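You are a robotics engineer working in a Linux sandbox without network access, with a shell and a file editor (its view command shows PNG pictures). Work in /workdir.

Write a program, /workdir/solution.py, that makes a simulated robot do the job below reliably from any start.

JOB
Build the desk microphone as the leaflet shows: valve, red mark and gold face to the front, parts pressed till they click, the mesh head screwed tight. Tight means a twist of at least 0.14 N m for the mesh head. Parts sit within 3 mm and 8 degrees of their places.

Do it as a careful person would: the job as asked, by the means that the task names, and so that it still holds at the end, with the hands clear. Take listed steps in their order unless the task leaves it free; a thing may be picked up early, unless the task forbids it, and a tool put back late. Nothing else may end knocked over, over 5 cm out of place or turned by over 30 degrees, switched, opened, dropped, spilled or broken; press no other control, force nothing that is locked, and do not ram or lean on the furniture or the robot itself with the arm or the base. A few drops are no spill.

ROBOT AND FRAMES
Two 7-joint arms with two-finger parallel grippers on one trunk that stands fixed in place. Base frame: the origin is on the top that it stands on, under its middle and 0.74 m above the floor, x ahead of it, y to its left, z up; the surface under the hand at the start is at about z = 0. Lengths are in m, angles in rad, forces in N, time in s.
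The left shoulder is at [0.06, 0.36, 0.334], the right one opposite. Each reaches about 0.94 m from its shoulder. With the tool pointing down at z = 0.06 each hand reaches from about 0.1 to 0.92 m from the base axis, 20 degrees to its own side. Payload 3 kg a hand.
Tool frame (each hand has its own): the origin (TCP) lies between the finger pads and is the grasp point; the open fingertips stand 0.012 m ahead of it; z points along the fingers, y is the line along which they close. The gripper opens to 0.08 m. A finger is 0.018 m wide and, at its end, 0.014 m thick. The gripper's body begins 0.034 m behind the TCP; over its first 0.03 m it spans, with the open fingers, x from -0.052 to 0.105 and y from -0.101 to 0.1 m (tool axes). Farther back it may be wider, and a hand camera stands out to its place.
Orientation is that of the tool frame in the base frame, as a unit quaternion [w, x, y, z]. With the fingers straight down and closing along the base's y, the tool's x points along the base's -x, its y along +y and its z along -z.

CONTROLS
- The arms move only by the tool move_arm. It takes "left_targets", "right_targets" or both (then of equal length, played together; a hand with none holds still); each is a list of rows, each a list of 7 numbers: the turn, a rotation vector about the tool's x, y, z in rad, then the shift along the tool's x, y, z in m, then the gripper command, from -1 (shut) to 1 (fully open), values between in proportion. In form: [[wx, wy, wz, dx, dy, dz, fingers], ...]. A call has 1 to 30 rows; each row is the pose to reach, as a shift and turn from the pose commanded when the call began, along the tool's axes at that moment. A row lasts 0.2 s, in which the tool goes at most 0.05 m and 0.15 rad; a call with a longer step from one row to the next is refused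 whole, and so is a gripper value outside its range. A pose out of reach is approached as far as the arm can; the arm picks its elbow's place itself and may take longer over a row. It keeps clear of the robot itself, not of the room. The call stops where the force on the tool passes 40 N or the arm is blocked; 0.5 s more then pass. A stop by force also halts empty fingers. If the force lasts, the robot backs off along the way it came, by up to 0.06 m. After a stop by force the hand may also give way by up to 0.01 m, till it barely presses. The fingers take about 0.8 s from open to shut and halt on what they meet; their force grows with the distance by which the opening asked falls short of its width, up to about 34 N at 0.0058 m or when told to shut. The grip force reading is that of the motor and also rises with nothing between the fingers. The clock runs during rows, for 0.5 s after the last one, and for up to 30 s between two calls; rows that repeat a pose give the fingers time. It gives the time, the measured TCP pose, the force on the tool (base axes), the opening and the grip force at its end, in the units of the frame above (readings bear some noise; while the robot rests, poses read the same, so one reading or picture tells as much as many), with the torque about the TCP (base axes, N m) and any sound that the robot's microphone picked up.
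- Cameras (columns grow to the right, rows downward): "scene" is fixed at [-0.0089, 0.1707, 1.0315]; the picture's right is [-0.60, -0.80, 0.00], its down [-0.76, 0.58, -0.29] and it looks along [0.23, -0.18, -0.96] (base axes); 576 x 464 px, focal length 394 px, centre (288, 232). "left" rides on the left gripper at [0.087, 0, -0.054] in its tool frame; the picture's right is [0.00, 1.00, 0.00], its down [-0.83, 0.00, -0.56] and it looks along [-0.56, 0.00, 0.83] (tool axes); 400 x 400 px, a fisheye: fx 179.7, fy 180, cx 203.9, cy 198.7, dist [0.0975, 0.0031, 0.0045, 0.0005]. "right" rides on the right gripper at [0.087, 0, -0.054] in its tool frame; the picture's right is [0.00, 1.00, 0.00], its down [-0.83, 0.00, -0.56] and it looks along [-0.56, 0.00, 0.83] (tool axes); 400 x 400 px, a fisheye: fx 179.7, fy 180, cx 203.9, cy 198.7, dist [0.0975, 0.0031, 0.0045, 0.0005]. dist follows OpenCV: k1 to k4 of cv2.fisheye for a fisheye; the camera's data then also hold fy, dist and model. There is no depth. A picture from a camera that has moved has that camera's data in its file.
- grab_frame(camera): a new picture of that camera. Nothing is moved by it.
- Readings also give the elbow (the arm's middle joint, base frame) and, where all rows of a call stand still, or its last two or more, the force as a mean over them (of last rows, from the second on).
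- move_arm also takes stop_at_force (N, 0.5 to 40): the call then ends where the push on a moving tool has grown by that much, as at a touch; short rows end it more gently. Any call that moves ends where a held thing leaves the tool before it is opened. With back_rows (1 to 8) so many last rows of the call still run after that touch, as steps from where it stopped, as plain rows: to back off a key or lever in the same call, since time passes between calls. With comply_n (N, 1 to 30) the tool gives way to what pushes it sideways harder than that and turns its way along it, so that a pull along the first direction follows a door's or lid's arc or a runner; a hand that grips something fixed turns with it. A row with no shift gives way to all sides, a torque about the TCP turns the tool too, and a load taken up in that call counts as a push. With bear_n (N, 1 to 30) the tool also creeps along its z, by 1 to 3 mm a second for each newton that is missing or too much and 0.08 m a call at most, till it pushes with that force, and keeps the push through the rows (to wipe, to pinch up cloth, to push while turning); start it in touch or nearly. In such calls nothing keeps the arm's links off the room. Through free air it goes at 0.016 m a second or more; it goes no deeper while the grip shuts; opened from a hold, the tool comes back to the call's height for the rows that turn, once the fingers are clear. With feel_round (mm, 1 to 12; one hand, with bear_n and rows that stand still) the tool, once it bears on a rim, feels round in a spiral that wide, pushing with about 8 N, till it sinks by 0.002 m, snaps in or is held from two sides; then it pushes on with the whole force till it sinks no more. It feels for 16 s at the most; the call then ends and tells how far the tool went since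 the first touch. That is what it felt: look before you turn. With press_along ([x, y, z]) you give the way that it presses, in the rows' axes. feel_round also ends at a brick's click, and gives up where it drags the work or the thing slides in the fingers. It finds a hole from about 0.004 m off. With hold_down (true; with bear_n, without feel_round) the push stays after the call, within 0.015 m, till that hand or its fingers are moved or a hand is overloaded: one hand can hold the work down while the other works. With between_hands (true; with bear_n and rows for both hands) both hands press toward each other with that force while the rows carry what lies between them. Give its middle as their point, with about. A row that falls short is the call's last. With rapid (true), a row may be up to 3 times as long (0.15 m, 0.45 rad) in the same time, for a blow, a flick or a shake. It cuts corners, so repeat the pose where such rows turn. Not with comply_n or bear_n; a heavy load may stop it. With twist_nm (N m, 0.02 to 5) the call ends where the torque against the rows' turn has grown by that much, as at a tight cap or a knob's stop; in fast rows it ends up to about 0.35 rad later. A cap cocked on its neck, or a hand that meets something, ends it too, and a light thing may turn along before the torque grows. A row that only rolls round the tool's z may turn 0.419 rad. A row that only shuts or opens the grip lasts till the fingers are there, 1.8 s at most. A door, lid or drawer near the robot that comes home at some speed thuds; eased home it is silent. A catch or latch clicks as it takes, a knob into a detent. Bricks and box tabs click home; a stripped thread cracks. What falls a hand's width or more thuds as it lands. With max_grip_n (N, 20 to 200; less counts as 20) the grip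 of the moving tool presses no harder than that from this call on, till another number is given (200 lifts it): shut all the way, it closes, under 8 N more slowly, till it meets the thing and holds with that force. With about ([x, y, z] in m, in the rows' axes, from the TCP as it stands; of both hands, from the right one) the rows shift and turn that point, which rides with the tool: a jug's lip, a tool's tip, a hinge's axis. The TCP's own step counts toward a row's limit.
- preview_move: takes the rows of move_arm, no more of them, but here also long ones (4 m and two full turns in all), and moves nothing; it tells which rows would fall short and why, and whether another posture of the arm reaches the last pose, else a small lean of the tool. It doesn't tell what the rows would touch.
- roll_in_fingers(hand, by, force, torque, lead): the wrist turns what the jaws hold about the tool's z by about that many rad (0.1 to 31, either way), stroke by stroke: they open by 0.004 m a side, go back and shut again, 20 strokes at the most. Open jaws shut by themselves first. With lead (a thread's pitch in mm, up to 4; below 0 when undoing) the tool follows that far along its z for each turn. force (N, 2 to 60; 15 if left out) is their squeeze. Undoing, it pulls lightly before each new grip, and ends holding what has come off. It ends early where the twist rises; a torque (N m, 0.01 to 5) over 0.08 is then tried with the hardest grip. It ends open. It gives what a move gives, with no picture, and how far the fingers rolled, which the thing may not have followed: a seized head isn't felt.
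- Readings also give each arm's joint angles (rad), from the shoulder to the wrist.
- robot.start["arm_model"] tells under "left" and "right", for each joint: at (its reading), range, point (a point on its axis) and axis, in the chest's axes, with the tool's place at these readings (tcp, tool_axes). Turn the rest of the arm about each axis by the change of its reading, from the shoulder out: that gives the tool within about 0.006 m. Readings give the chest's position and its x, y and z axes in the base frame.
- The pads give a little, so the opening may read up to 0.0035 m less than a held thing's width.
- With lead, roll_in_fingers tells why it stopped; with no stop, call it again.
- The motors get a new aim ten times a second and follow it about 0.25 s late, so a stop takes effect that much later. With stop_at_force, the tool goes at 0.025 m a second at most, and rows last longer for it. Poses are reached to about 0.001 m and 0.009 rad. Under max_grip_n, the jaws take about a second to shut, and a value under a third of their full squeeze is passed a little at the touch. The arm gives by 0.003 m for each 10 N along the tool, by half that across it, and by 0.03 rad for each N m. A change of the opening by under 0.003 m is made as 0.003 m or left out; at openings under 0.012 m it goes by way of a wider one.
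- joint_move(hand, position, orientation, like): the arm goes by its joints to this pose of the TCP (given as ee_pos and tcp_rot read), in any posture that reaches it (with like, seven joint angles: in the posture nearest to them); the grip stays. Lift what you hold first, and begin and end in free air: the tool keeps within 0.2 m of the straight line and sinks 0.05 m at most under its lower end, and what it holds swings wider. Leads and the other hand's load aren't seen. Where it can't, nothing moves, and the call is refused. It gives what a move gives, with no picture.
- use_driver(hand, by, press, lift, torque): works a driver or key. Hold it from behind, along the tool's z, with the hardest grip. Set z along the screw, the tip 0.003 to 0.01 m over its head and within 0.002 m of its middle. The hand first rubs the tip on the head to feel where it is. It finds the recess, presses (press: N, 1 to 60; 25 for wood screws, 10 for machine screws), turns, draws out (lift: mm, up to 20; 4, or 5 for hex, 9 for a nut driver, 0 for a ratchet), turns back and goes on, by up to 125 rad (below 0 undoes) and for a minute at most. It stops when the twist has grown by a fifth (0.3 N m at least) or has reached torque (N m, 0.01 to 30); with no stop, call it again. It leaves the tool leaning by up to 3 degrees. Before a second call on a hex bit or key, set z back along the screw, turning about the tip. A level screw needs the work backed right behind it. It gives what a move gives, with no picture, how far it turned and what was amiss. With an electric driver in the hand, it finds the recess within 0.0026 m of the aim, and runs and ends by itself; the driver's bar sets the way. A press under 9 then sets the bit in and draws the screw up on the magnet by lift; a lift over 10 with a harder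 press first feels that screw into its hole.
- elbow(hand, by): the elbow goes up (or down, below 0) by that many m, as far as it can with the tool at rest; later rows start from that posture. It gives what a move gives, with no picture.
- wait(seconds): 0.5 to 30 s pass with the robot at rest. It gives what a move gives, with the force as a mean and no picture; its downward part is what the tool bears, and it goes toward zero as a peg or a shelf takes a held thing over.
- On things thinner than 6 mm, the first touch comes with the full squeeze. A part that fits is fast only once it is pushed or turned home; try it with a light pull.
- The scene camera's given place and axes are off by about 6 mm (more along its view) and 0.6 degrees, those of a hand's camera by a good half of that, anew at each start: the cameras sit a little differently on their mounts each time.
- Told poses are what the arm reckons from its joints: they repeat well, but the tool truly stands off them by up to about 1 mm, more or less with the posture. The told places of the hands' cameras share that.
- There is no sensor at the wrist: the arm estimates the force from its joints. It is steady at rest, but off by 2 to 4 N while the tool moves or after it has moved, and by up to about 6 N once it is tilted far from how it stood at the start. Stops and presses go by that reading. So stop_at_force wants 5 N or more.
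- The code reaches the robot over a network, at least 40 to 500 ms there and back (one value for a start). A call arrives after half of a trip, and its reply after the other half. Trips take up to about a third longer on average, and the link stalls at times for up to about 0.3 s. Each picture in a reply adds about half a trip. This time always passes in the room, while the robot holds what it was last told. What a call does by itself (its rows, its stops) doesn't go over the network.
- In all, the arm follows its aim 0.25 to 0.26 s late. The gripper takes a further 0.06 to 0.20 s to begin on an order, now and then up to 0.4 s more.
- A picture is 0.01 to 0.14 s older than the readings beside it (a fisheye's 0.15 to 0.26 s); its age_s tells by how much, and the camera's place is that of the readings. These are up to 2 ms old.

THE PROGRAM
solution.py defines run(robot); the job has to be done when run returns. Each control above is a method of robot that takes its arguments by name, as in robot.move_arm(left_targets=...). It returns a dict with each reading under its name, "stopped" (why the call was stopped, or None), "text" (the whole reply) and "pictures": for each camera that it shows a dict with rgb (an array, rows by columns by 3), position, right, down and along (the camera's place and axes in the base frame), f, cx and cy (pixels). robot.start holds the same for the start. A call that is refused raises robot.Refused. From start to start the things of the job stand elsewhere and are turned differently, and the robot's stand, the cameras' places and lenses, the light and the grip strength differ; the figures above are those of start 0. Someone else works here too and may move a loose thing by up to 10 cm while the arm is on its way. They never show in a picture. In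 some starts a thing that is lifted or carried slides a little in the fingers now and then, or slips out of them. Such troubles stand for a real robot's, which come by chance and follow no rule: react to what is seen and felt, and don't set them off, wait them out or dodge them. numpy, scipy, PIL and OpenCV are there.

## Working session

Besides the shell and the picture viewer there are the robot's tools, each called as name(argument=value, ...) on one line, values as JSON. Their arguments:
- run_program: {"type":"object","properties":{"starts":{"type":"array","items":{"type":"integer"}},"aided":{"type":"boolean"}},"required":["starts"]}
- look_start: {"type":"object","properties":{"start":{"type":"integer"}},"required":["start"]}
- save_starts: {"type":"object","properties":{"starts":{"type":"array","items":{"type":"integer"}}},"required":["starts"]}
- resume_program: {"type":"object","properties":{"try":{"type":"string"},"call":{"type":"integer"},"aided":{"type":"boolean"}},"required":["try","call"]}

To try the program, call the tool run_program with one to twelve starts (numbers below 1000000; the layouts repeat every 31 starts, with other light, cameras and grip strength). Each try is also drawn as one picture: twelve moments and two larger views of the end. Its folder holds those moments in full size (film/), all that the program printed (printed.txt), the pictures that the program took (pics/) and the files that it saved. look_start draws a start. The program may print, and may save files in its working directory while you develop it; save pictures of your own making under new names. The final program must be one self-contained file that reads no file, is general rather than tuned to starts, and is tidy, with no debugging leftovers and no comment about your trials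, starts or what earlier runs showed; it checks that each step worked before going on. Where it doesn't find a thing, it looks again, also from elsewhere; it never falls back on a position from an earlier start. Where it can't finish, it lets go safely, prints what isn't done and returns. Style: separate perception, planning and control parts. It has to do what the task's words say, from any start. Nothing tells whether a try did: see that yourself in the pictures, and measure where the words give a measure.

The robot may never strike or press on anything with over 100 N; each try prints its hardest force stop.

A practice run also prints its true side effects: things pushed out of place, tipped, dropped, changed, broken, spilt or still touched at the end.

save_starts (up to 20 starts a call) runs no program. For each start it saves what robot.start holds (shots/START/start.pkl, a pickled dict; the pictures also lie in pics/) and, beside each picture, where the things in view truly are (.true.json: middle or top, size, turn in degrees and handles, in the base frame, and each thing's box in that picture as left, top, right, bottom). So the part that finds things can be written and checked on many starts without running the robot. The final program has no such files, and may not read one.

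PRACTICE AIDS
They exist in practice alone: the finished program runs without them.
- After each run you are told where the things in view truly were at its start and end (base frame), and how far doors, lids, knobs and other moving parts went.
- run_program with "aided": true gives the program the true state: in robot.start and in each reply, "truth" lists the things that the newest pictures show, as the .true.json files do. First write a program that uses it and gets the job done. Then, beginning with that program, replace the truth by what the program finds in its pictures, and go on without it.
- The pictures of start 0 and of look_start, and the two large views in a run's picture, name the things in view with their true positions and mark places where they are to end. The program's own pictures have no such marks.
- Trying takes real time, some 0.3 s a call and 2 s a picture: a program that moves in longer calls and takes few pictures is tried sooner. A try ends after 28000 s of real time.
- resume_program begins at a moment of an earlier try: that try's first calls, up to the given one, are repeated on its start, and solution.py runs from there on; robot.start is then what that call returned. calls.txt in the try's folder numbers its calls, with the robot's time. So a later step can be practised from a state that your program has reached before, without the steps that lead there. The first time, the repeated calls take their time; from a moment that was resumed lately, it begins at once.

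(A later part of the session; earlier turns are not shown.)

run_program(starts=[181,182,183,184,185,186,187,188,189,190,191,192])

```text
start 181: the program ran to its end; ended at 1012 s after 796 calls; force stops 0; side effects: none; picture: runs/089_start181/film.png
truly, at the start (base frame, m): microphone foot middle [0.248, -0.068, 0.025], turned -104.0 degrees; damper ring middle [0.117, -0.025, 0.005], turned -96.0 degrees; green amplifier board middle [0.32, -0.21, 0.036], turned -90.0 degrees; body sleeve middle [0.137, 0.144, 0.035], turned -69.0 degrees; transformer can middle [0.32, 0.08, 0.016], turned -92.0 degrees; microphone frame middle [0.246, -0.21, 0.041], turned -93.0 degrees; glass valve middle [0.315, -0.275, 0.038], turned -90.0 degrees; head plate middle [0.152, -0.229, 0.011], turned -71.0 degrees; gold capsule middle [0.315, -0.33, 0.037], turned -90.0 degrees; mesh head middle [0.234, 0.181, 0.032], turned -86.0 degrees; cream knob middle [0.199, 0.12, 0.009], turned -89.0 degrees; cream knob middle [0.254, 0.113, 0.009], turned -107.0 degrees; pop screen middle [0.315, -0.405, 0.091], turned -90.0 degrees; microphone leaflet middle [0.489, 0.052, 0.133], turned -86.0 degrees
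truly, at the end (base frame, m): microphone foot middle [0.248, -0.068, 0.025], turned -104.0 degrees; damper ring middle [0.26, -0.071, 0.033], turned -65.0 degrees; body sleeve middle [0.26, -0.071, 0.091], turned -99.0 degrees; transformer can middle [0.299, -0.025, 0.045], turned -92.0 degrees; microphone frame middle [0.26, -0.071, 0.079], turned -104.0 degrees; head plate middle [0.26, -0.071, 0.131], turned -104.0 degrees; mesh head middle [0.26, -0.071, 0.167], turned -99.0 degrees; cream knob middle [0.223, -0.006, 0.039], turned -118.0 degrees; cream knob middle [0.196, -0.111, 0.039], turned -152.0 degrees; pop screen middle [0.203, -0.057, 0.115], turned -104.0 degrees
The mesh head is tight: it bore 0.21 N m.
The microphone is built.

start 182: the program ran to its end; ended at 1350 s after 971 calls; force stops 0; side effects: none; picture: runs/089_start182/film.png
truly, at the start (base frame, m): microphone foot middle [0.266, -0.073, 0.025], turned -100.0 degrees; damper ring middle [0.141, 0.089, 0.005], turned -69.0 degrees; green amplifier board middle [0.32, -0.21, 0.036], turned -90.0 degrees; body sleeve middle [0.129, 0.181, 0.035], turned -63.0 degrees; transformer can middle [0.312, 0.059, 0.016], turned -101.0 degrees; microphone frame middle [0.116, -0.079, 0.041], turned -64.0 degrees; glass valve middle [0.315, -0.275, 0.038], turned -90.0 degrees; head plate middle [0.178, -0.259, 0.011], turned -114.0 degrees; gold capsule middle [0.315, -0.33, 0.037], turned -90.0 degrees; mesh head middle [0.212, 0.174, 0.032], turned -101.0 degrees; cream knob middle [0.238, 0.108, 0.009], turned -76.0 degrees; cream knob middle [0.377, 0.139, 0.009], turned -59.0 degrees; pop screen middle [0.315, -0.405, 0.091], turned -90.0 degrees; microphone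 leaflet middle [0.573, -0.052, 0.133], turned -78.0 degrees
truly, at the end (base frame, m): microphone foot middle [0.265, -0.074, 0.025], turned -100.0 degrees; damper ring middle [0.277, -0.076, 0.033], turned 140.0 degrees; body sleeve middle [0.277, -0.075, 0.091], turned -74.0 degrees; transformer can middle [0.312, -0.027, 0.045], turned -127.0 degrees; microphone frame middle [0.277, -0.076, 0.079], turned -100.0 degrees; head plate middle [0.277, -0.076, 0.131], turned -100.0 degrees; mesh head middle [0.277, -0.076, 0.167], turned -97.0 degrees; cream knob middle [0.216, -0.119, 0.039], turned -117.0 degrees; cream knob middle [0.236, -0.013, 0.039], turned -25.0 degrees; pop screen middle [0.219, -0.065, 0.115], turned -100.0 degrees
Trying again: the mesh head slipped out of the fingers.
Trying again: the fallen mesh head has slid in the fingers.
Trying again: the right arm did not get through: the held thing left the tool.
The mesh head is tight: it bore 0.19 N m.
The microphone is built.

start 183: the program ran to its end; ended at 1109 s after 843 calls; force stops 0; side effects: none; picture: runs/089_start183/film.png
truly, at the start (base frame, m): microphone foot middle [0.24, -0.055, 0.025], turned -85.0 degrees; damper ring middle [0.115, 0.057, 0.005], turned -121.0 degrees; green amplifier board middle [0.32, -0.21, 0.036], turned -90.0 degrees; body sleeve middle [0.098, 0.149, 0.035], turned -73.0 degrees; transformer can middle [0.377, 0.035, 0.016], turned -111.0 degrees; microphone frame middle [0.242, -0.192, 0.041], turned -104.0 degrees; glass valve middle [0.315, -0.275, 0.038], turned -90.0 degrees; head plate middle [0.193, -0.316, 0.011], turned -121.0 degrees; gold capsule middle [0.315, -0.33, 0.037], turned -90.0 degrees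; mesh head middle [0.237, 0.164, 0.032], turned -93.0 degrees; cream knob middle [0.336, 0.134, 0.009], turned -80.0 degrees; cream knob middle [0.307, 0.203, 0.009], turned -71.0 degrees; pop screen middle [0.315, -0.405, 0.091], turned -90.0 degrees; microphone leaflet middle [0.545, -0.019, 0.133], turned -84.0 degrees
truly, at the end (base frame, m): microphone foot middle [0.24, -0.055, 0.025], turned -85.0 degrees; damper ring middle [0.252, -0.053, 0.033], turned -56.0 degrees; body sleeve middle [0.252, -0.054, 0.091], turned -112.0 degrees; transformer can middle [0.273, 0.003, 0.045], turned -135.0 degrees; microphone frame middle [0.252, -0.053, 0.079], turned -84.0 degrees; head plate middle [0.252, -0.053, 0.131], turned -84.0 degrees; mesh head middle [0.252, -0.053, 0.167], turned -102.0 degrees; cream knob middle [0.195, -0.005, 0.039], turned 67.0 degrees; cream knob middle [0.206, -0.112, 0.039], turned -82.0 degrees; pop screen middle [0.193, -0.059, 0.115], turned -85.0 degrees
The mesh head is tight: it bore 0.20 N m.
Trying again: the left knob slipped out of the fingers.
The microphone is built.

start 184: the program ran to its end; ended at 1303 s after 777 calls; force stops 0; side effects: none; picture: runs/089_start184/film.png
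truly, at the start (base frame, m): microphone foot middle [0.28, -0.053, 0.025], turned -94.0 degrees; damper ring middle [0.106, 0.054, 0.005], turned -82.0 degrees; green amplifier board middle [0.32, -0.21, 0.036], turned -90.0 degrees; body sleeve middle [0.296, 0.316, 0.035], turned -77.0 degrees; transformer can middle [0.317, 0.063, 0.016], turned -76.0 degrees; microphone frame middle [0.158, -0.119, 0.041], turned -100.0 degrees; glass valve middle [0.315, -0.275, 0.038], turned -90.0 degrees; head plate middle [0.108, -0.231, 0.011], turned -110.0 degrees; gold capsule middle [0.315, -0.33, 0.037], turned -90.0 degrees; mesh head middle [0.22, 0.215, 0.032], turned -111.0 degrees; cream knob middle [0.37, 0.081, 0.009], turned -113.0 degrees; cream knob middle [0.293, 0.194, 0.009], turned -99.0 degrees; pop screen middle [0.315, -0.405, 0.091], turned -90.0 degrees; microphone leaflet middle [0.544, -0.095, 0.133], turned -101.0 degrees
truly, at the end (base frame, m): microphone foot middle [0.28, -0.053, 0.025], turned -94.0 degrees; damper ring middle [0.292, -0.053, 0.033], turned -87.0 degrees; body sleeve middle [0.292, -0.053, 0.091], turned -37.0 degrees; transformer can middle [0.322, -0.002, 0.045], turned -81.0 degrees; microphone frame middle [0.292, -0.053, 0.079], turned -94.0 degrees; head plate middle [0.292, -0.053, 0.131], turned -97.0 degrees; mesh head middle [0.292, -0.053, 0.167], turned -131.0 degrees; cream knob middle [0.244, 0.004, 0.039], turned -94.0 degrees; cream knob middle [0.236, -0.103, 0.039], turned -103.0 degrees; pop screen middle [0.233, -0.049, 0.115], turned -94.0 degrees
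The mesh head is tight: it bore 0.17 N m.
Trying again: the right knob has slid in the fingers.
The microphone is built.

start 185: the program ran to its end; ended at 1015 s after 814 calls; force stops 0; side effects: none; picture: runs/089_start185/film.png
truly, at the start (base frame, m): microphone foot middle [0.252, -0.067, 0.025], turned -72.0 degrees; damper ring middle [0.101, 0.027, 0.005], turned -62.0 degrees; green amplifier board middle [0.32, -0.21, 0.036], turned -90.0 degrees; body sleeve middle [0.218, 0.285, 0.035], turned -98.0 degrees; transformer can middle [0.403, 0.057, 0.016], turned -103.0 degrees; microphone frame middle [0.154, -0.22, 0.041], turned -71.0 degrees; glass valve middle [0.315, -0.275, 0.038], turned -90.0 degrees; head plate middle [0.251, -0.292, 0.011], turned -70.0 degrees; gold capsule middle [0.315, -0.33, 0.037], turned -90.0 degrees; mesh head middle [0.21, 0.177, 0.032], turned -69.0 degrees; cream knob middle [0.282, 0.163, 0.009], turned -90.0 degrees; cream knob middle [0.396, 0.169, 0.009], turned -58.0 degrees; pop screen middle [0.315, -0.405, 0.091], turned -90.0 degrees; microphone leaflet middle [0.554, 0.01, 0.133], turned -91.0 degrees
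truly, at the end (base frame, m): microphone foot middle [0.252, -0.067, 0.025], turned -72.0 degrees; damper ring middle [0.263, -0.063, 0.033], turned -44.0 degrees; body sleeve middle [0.263, -0.063, 0.091], turned -139.0 degrees; transformer can middle [0.271, -0.004, 0.045], turned -130.0 degrees; microphone frame middle [0.263, -0.063, 0.079], turned -72.0 degrees; head plate middle [0.263, -0.063, 0.131], turned -71.0 degrees; mesh head middle [0.263, -0.063, 0.167], turned -81.0 degrees; cream knob middle [0.197, -0.028, 0.039], turned -72.0 degrees; cream knob middle [0.231, -0.131, 0.039], turned -85.0 degrees; pop screen middle [0.207, -0.082, 0.115], turned -72.0 degrees
Trying again: the frame has slid in the fingers.
The mesh head is tight: it bore 0.32 N m.
The microphone is built.

start 186: the program ran to its end; ended at 1208 s after 808 calls; force stops 0; side effects: none; picture: runs/089_start186/film.png
truly, at the start (base frame, m): microphone foot middle [0.274, -0.057, 0.025], turned -102.0 degrees; damper ring middle [0.155, 0.012, 0.005], turned -91.0 degrees; green amplifier board middle [0.32, -0.21, 0.036], turned -90.0 degrees; body sleeve middle [0.284, 0.291, 0.035], turned -117.0 degrees; transformer can middle [0.355, 0.098, 0.016], turned -99.0 degrees; microphone frame middle [0.089, -0.082, 0.041], turned -71.0 degrees; glass valve middle [0.315, -0.275, 0.038], turned -90.0 degrees; head plate middle [0.208, -0.268, 0.011], turned -51.0 degrees; gold capsule middle [0.315, -0.33, 0.037], turned -90.0 degrees; mesh head middle [0.121, 0.18, 0.032], turned -54.0 degrees; cream knob middle [0.183, 0.081, 0.009], turned -75.0 degrees; cream knob middle [0.214, 0.228, 0.009], turned -123.0 degrees; pop screen middle [0.315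, -0.405, 0.091], turned -90.0 degrees; microphone leaflet middle [0.517, -0.006, 0.133], turned -94.0 degrees
truly, at the end (base frame, m): microphone foot middle [0.274, -0.056, 0.025], turned -102.0 degrees; damper ring middle [0.286, -0.059, 0.033], turned -73.0 degrees; body sleeve middle [0.285, -0.059, 0.091], turned 111.0 degrees; transformer can middle [0.322, -0.011, 0.045], turned -95.0 degrees; microphone frame middle [0.285, -0.058, 0.079], turned -101.0 degrees; head plate middle [0.285, -0.058, 0.131], turned -103.0 degrees; mesh head middle [0.285, -0.058, 0.167], turned -82.0 degrees; cream knob middle [0.245, 0.005, 0.039], turned -72.0 degrees; cream knob middle [0.224, -0.101, 0.039], turned 107.0 degrees; pop screen middle [0.228, -0.047, 0.115], turned -102.0 degrees
The mesh head is tight: it bore 0.18 N m.
The microphone is built.

start 187: the program ran to its end; ended at 1063 s after 805 calls; force stops 0; side effects: none; picture: runs/089_start187/film.png
truly, at the start (base frame, m): microphone foot middle [0.242, -0.073, 0.025], turned -102.0 degrees; damper ring middle [0.239, 0.064, 0.005], turned -109.0 degrees; green amplifier board middle [0.32, -0.21, 0.036], turned -90.0 degrees; body sleeve middle [0.275, 0.286, 0.035], turned -70.0 degrees; transformer can middle [0.366, 0.065, 0.016], turned -113.0 degrees; microphone frame middle [0.176, -0.217, 0.041], turned -88.0 degrees; glass valve middle [0.315, -0.275, 0.038], turned -90.0 degrees; head plate middle [0.224, -0.315, 0.011], turned -97.0 degrees; gold capsule middle [0.315, -0.33, 0.037], turned -90.0 degrees; mesh head middle [0.221, 0.169, 0.032], turned -109.0 degrees; cream knob middle [0.283, 0.163, 0.009], turned -87.0 degrees; cream knob middle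 [0.374, 0.178, 0.009], turned -56.0 degrees; pop screen middle [0.315, -0.405, 0.091], turned -90.0 degrees; microphone leaflet middle [0.545, 0.114, 0.133], turned -103.0 degrees
truly, at the end (base frame, m): microphone foot middle [0.242, -0.073, 0.025], turned -102.0 degrees; damper ring middle [0.254, -0.076, 0.033], turned -121.0 degrees; body sleeve middle [0.254, -0.076, 0.091], turned -82.0 degrees; transformer can middle [0.29, -0.028, 0.045], turned -141.0 degrees; microphone frame middle [0.254, -0.076, 0.079], turned -102.0 degrees; head plate middle [0.254, -0.076, 0.131], turned -102.0 degrees; mesh head middle [0.254, -0.076, 0.167], turned -121.0 degrees; cream knob middle [0.192, -0.118, 0.039], turned -144.0 degrees; cream knob middle [0.214, -0.012, 0.039], turned -40.0 degrees; pop screen middle [0.196, -0.064, 0.115], turned -102.0 degrees
The mesh head is tight: it bore 0.20 N m.
The microphone is built.

start 188: the program ran to its end; ended at 1063 s after 782 calls; force stops 0; side effects: none; picture: runs/089_start188/film.png
truly, at the start (base frame, m): microphone foot middle [0.232, -0.063, 0.025], turned -112.0 degrees; damper ring middle [0.224, 0.118, 0.005], turned -101.0 degrees; green amplifier board middle [0.32, -0.21, 0.036], turned -90.0 degrees; body sleeve middle [0.341, 0.292, 0.035], turned -88.0 degrees; transformer can middle [0.291, 0.108, 0.016], turned -114.0 degrees; microphone frame middle [0.178, -0.22, 0.041], turned -95.0 degrees; glass valve middle [0.315, -0.275, 0.038], turned -90.0 degrees; head plate middle [0.253, -0.341, 0.011], turned -113.0 degrees; gold capsule middle [0.315, -0.33, 0.037], turned -90.0 degrees; mesh head middle [0.143, 0.101, 0.032], turned -73.0 degrees; cream knob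 middle [0.338, 0.09, 0.009], turned -83.0 degrees; cream knob middle [0.176, 0.263, 0.009], turned -79.0 degrees; pop screen middle [0.315, -0.405, 0.091], turned -90.0 degrees; microphone leaflet middle [0.5, -0.018, 0.133], turned -100.0 degrees
truly, at the end (base frame, m): microphone foot middle [0.232, -0.063, 0.025], turned -112.0 degrees; damper ring middle [0.243, -0.068, 0.033], turned -107.0 degrees; body sleeve middle [0.242, -0.068, 0.091], turned -95.0 degrees; transformer can middle [0.287, -0.027, 0.045], turned -91.0 degrees; microphone frame middle [0.243, -0.067, 0.079], turned -112.0 degrees; head plate middle [0.243, -0.067, 0.131], turned -112.0 degrees; mesh head middle [0.243, -0.067, 0.167], turned -95.0 degrees; cream knob middle [0.215, 0.002, 0.039], turned -76.0 degrees; cream knob middle [0.174, -0.098, 0.039], turned -162.0 degrees; pop screen middle [0.188, -0.045, 0.115], turned -112.0 degrees
The mesh head is tight: it bore 0.34 N m.
The microphone is built.

start 189: the program ran to its end; ended at 1051 s after 773 calls; force stops 0; side effects: none; picture: runs/089_start189/film.png
truly, at the start (base frame, m): microphone foot middle [0.307, -0.051, 0.025], turned -70.0 degrees; damper ring middle [0.222, 0.109, 0.005], turned -87.0 degrees; green amplifier board middle [0.32, -0.21, 0.036], turned -90.0 degrees; body sleeve middle [0.308, 0.308, 0.035], turned -79.0 degrees; transformer can middle [0.355, 0.108, 0.016], turned -69.0 degrees; microphone frame middle [0.106, -0.142, 0.041], turned -89.0 degrees; glass valve middle [0.315, -0.275, 0.038], turned -90.0 degrees; head plate middle [0.15, -0.241, 0.011], turned -99.0 degrees; gold capsule middle [0.315, -0.33, 0.037], turned -90.0 degrees; mesh head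 middle [0.135, 0.064, 0.032], turned -103.0 degrees; cream knob middle [0.249, 0.172, 0.009], turned -57.0 degrees; cream knob middle [0.295, 0.227, 0.009], turned -84.0 degrees; pop screen middle [0.315, -0.405, 0.091], turned -90.0 degrees; microphone leaflet middle [0.593, -0.114, 0.133], turned -88.0 degrees
truly, at the end (base frame, m): microphone foot middle [0.307, -0.051, 0.025], turned -70.0 degrees; damper ring middle [0.318, -0.046, 0.033], turned -112.0 degrees; body sleeve middle [0.318, -0.047, 0.091], turned -60.0 degrees; transformer can middle [0.324, 0.013, 0.045], turned -64.0 degrees; microphone frame middle [0.318, -0.046, 0.079], turned -70.0 degrees; head plate middle [0.318, -0.046, 0.131], turned -70.0 degrees; mesh head middle [0.318, -0.046, 0.167], turned -84.0 degrees; cream knob middle [0.251, -0.013, 0.039], turned -38.0 degrees; cream knob middle [0.288, -0.115, 0.039], turned -133.0 degrees; pop screen middle [0.263, -0.067, 0.115], turned -70.0 degrees
The mesh head is tight: it bore 0.22 N m.
Trying again: no longer in its place: right knob.
The microphone is built.

start 190: the program ran to its end; ended at 1010 s after 793 calls; force stops 0; side effects: none; picture: runs/089_start190/film.png
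truly, at the start (base frame, m): microphone foot middle [0.28, -0.071, 0.025], turned -103.0 degrees; damper ring middle [0.261, 0.068, 0.005], turned -98.0 degrees; green amplifier board middle [0.32, -0.21, 0.036], turned -90.0 degrees; body sleeve middle [0.174, 0.259, 0.035], turned -117.0 degrees; transformer can middle [0.328, 0.06, 0.016], turned -63.0 degrees; microphone frame middle [0.124, -0.183, 0.041], turned -122.0 degrees; glass valve middle [0.315, -0.275, 0.038], turned -90.0 degrees; head plate middle [0.223, -0.243, 0.011], turned -75.0 degrees; gold capsule middle [0.315, -0.33, 0.037], turned -90.0 degrees; mesh head middle [0.125, 0.062, 0.032], turned -108.0 degrees; cream knob middle [0.268, 0.13, 0.009], turned -97.0 degrees; cream knob middle [0.291, 0.268, 0.009], turned -68.0 degrees; pop screen middle [0.315, -0.405, 0.091], turned -90.0 degrees; microphone leaflet middle [0.511, 0.15, 0.133], turned -81.0 degrees
truly, at the end (base frame, m): microphone foot middle [0.28, -0.071, 0.025], turned -102.0 degrees; damper ring middle [0.291, -0.074, 0.033], turned -96.0 degrees; body sleeve middle [0.291, -0.074, 0.091], turned -174.0 degrees; transformer can middle [0.328, -0.027, 0.045], turned -59.0 degrees; microphone frame middle [0.291, -0.074, 0.079], turned -103.0 degrees; head plate middle [0.291, -0.074, 0.131], turned -103.0 degrees; mesh head middle [0.291, -0.074, 0.167], turned -61.0 degrees; cream knob middle [0.252, -0.01, 0.039], turned -95.0 degrees; cream knob middle [0.229, -0.115, 0.039], turned -126.0 degrees; pop screen middle [0.234, -0.061, 0.115], turned -102.0 degrees
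Trying again: no longer in its place: frame.
The mesh head is tight: it bore 0.19 N m.
The microphone is built.

start 191: the program ran to its end; ended at 1053 s after 786 calls; force stops 0; side effects: none; picture: runs/089_start191/film.png
truly, at the start (base frame, m): microphone foot middle [0.291, -0.062, 0.025], turned -109.0 degrees; damper ring middle [0.106, 0.013, 0.005], turned -72.0 degrees; green amplifier board middle [0.32, -0.21, 0.036], turned -90.0 degrees; body sleeve middle [0.299, 0.283, 0.035], turned -115.0 degrees; transformer can middle [0.318, 0.083, 0.016], turned -59.0 degrees; microphone frame middle [0.094, -0.074, 0.041], turned -71.0 degrees; glass valve middle [0.315, -0.275, 0.038], turned -90.0 degrees; head plate middle [0.197, -0.214, 0.011], turned -81.0 degrees; gold capsule middle [0.315, -0.33, 0.037], turned -90.0 degrees; mesh head middle [0.147, 0.161, 0.032], turned -91.0 degrees; cream knob middle [0.363, 0.142, 0.009], turned -113.0 degrees; cream knob middle [0.171, 0.222, 0.009], turned -114.0 degrees; pop screen middle [0.315, -0.405, 0.091], turned -90.0 degrees; microphone leaflet middle [0.543, 0.145, 0.133], turned -98.0 degrees
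truly, at the end (base frame, m): microphone foot middle [0.291, -0.062, 0.025], turned -109.0 degrees; damper ring middle [0.303, -0.066, 0.033], turned -69.0 degrees; body sleeve middle [0.302, -0.066, 0.091], turned -119.0 degrees; transformer can middle [0.345, -0.023, 0.045], turned -78.0 degrees; microphone frame middle [0.302, -0.066, 0.079], turned -109.0 degrees; head plate middle [0.302, -0.066, 0.131], turned -108.0 degrees; mesh head middle [0.302, -0.066, 0.167], turned -126.0 degrees; cream knob middle [0.271, 0.002, 0.039], turned -108.0 degrees; cream knob middle [0.236, -0.1, 0.039], turned 105.0 degrees; pop screen middle [0.247, -0.046, 0.115], turned -109.0 degrees
The mesh head is tight: it bore 0.23 N m.
The microphone is built.

start 192: the program ran to its end; ended at 1068 s after 807 calls; force stops 0; side effects: none; picture: runs/089_start192/film.png
truly, at the start (base frame, m): microphone foot middle [0.265, -0.053, 0.025], turned -96.0 degrees; damper ring middle [0.229, 0.114, 0.005], turned -84.0 degrees; green amplifier board middle [0.32, -0.21, 0.036], turned -90.0 degrees; body sleeve middle [0.344, 0.279, 0.035], turned -103.0 degrees; transformer can middle [0.396, 0.045, 0.016], turned -80.0 degrees; microphone frame middle [0.21, -0.204, 0.041], turned -54.0 degrees; glass valve middle [0.315, -0.275, 0.038], turned -90.0 degrees; head plate middle [0.199, -0.33, 0.011], turned -97.0 degrees; gold capsule middle [0.315, -0.33, 0.037], turned -90.0 degrees; mesh head middle [0.126, 0.095, 0.032], turned -59.0 degrees; cream knob middle [0.318, 0.166, 0.009], turned -114.0 degrees; cream knob middle [0.365, 0.203, 0.009], turned -99.0 degrees; pop screen middle [0.315, -0.405, 0.091], turned -90.0 degrees; microphone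 leaflet middle [0.567, 0.083, 0.133], turned -100.0 degrees
truly, at the end (base frame, m): microphone foot middle [0.265, -0.053, 0.025], turned -96.0 degrees; damper ring middle [0.277, -0.054, 0.033], turned -105.0 degrees; body sleeve middle [0.277, -0.054, 0.091], turned -138.0 degrees; transformer can middle [0.309, -0.003, 0.045], turned -116.0 degrees; microphone frame middle [0.277, -0.054, 0.079], turned -96.0 degrees; head plate middle [0.277, -0.054, 0.131], turned -96.0 degrees; mesh head middle [0.277, -0.054, 0.167], turned -65.0 degrees; cream knob middle [0.22, -0.102, 0.039], turned -154.0 degrees; cream knob middle [0.231, 0.005, 0.039], turned -89.0 degrees; pop screen middle [0.219, -0.048, 0.115], turned -96.0 degrees
Trying again: no longer in its place: body sleeve.
The mesh head is tight: it bore 0.20 N m.
The microphone is built.
```

View /workdir/runs/089_start182/film.png

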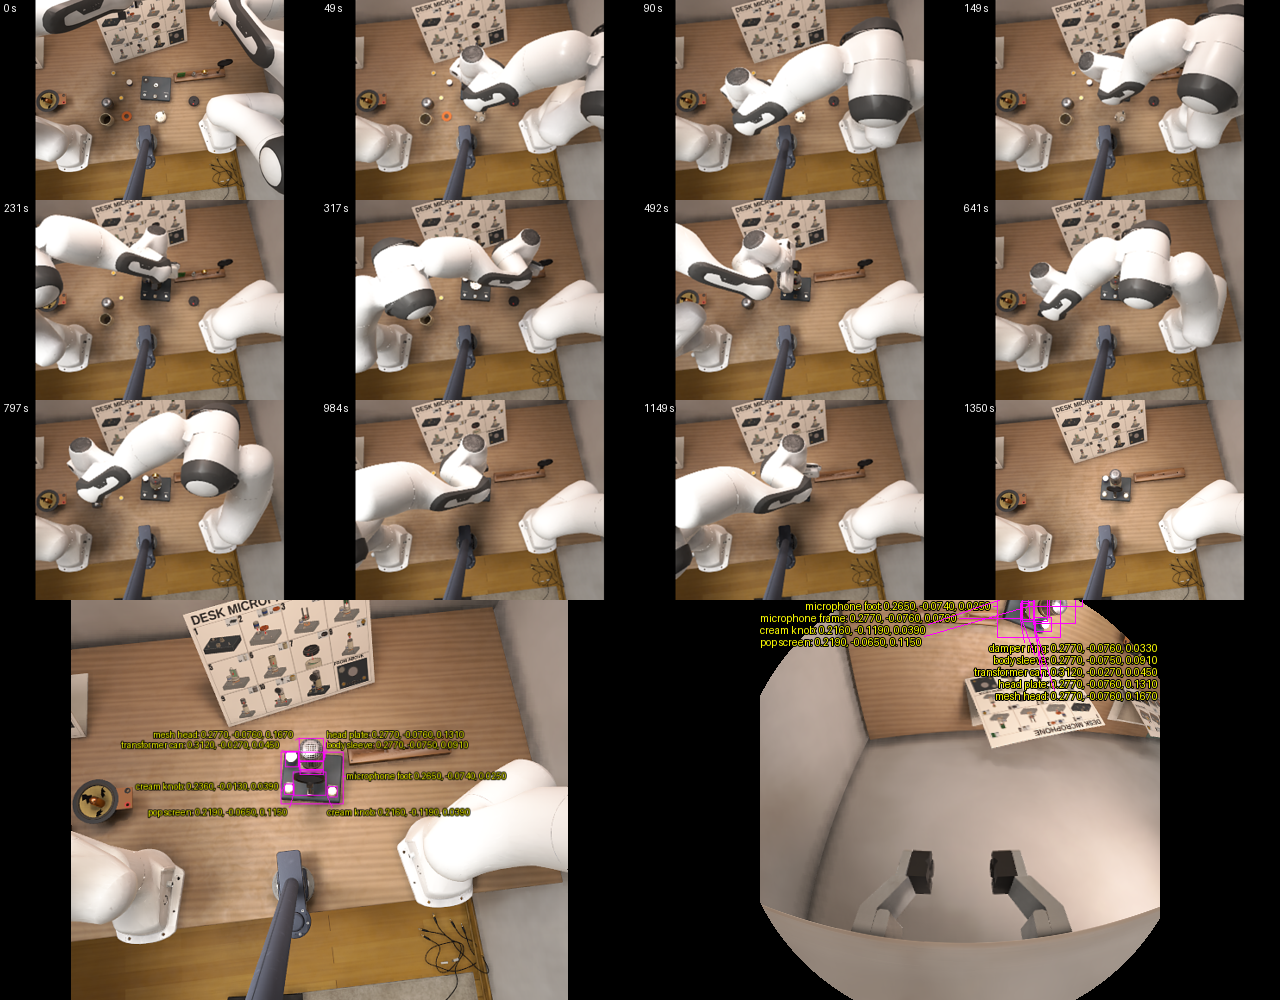

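```bash
cd /workdir; cat runs/089_start182/printed.txt; head -5 runs/089_start182/calls.txt; ls runs/089_start182/film
```

```text
Trying again: the mesh head slipped out of the fingers.
Trying again: the fallen mesh head has slid in the fingers.
Trying again: the right arm did not get through: the held thing left the tool.
The mesh head is tight: it bore 0.19 N m.
The microphone is built.
1 1.9 s joint_move
2 3.0 s wait
3 3.2 s grab_frame
4 5.6 s joint_move
5 6.8 s wait
00_0s.png
01_49s.png
02_90s.png
03_149s.png
04_231s.png
05_317s.png
06_492s.png
07_641s.png
08_797s.png
09_984s.png
10_1149s.png
11_1350s.png
```

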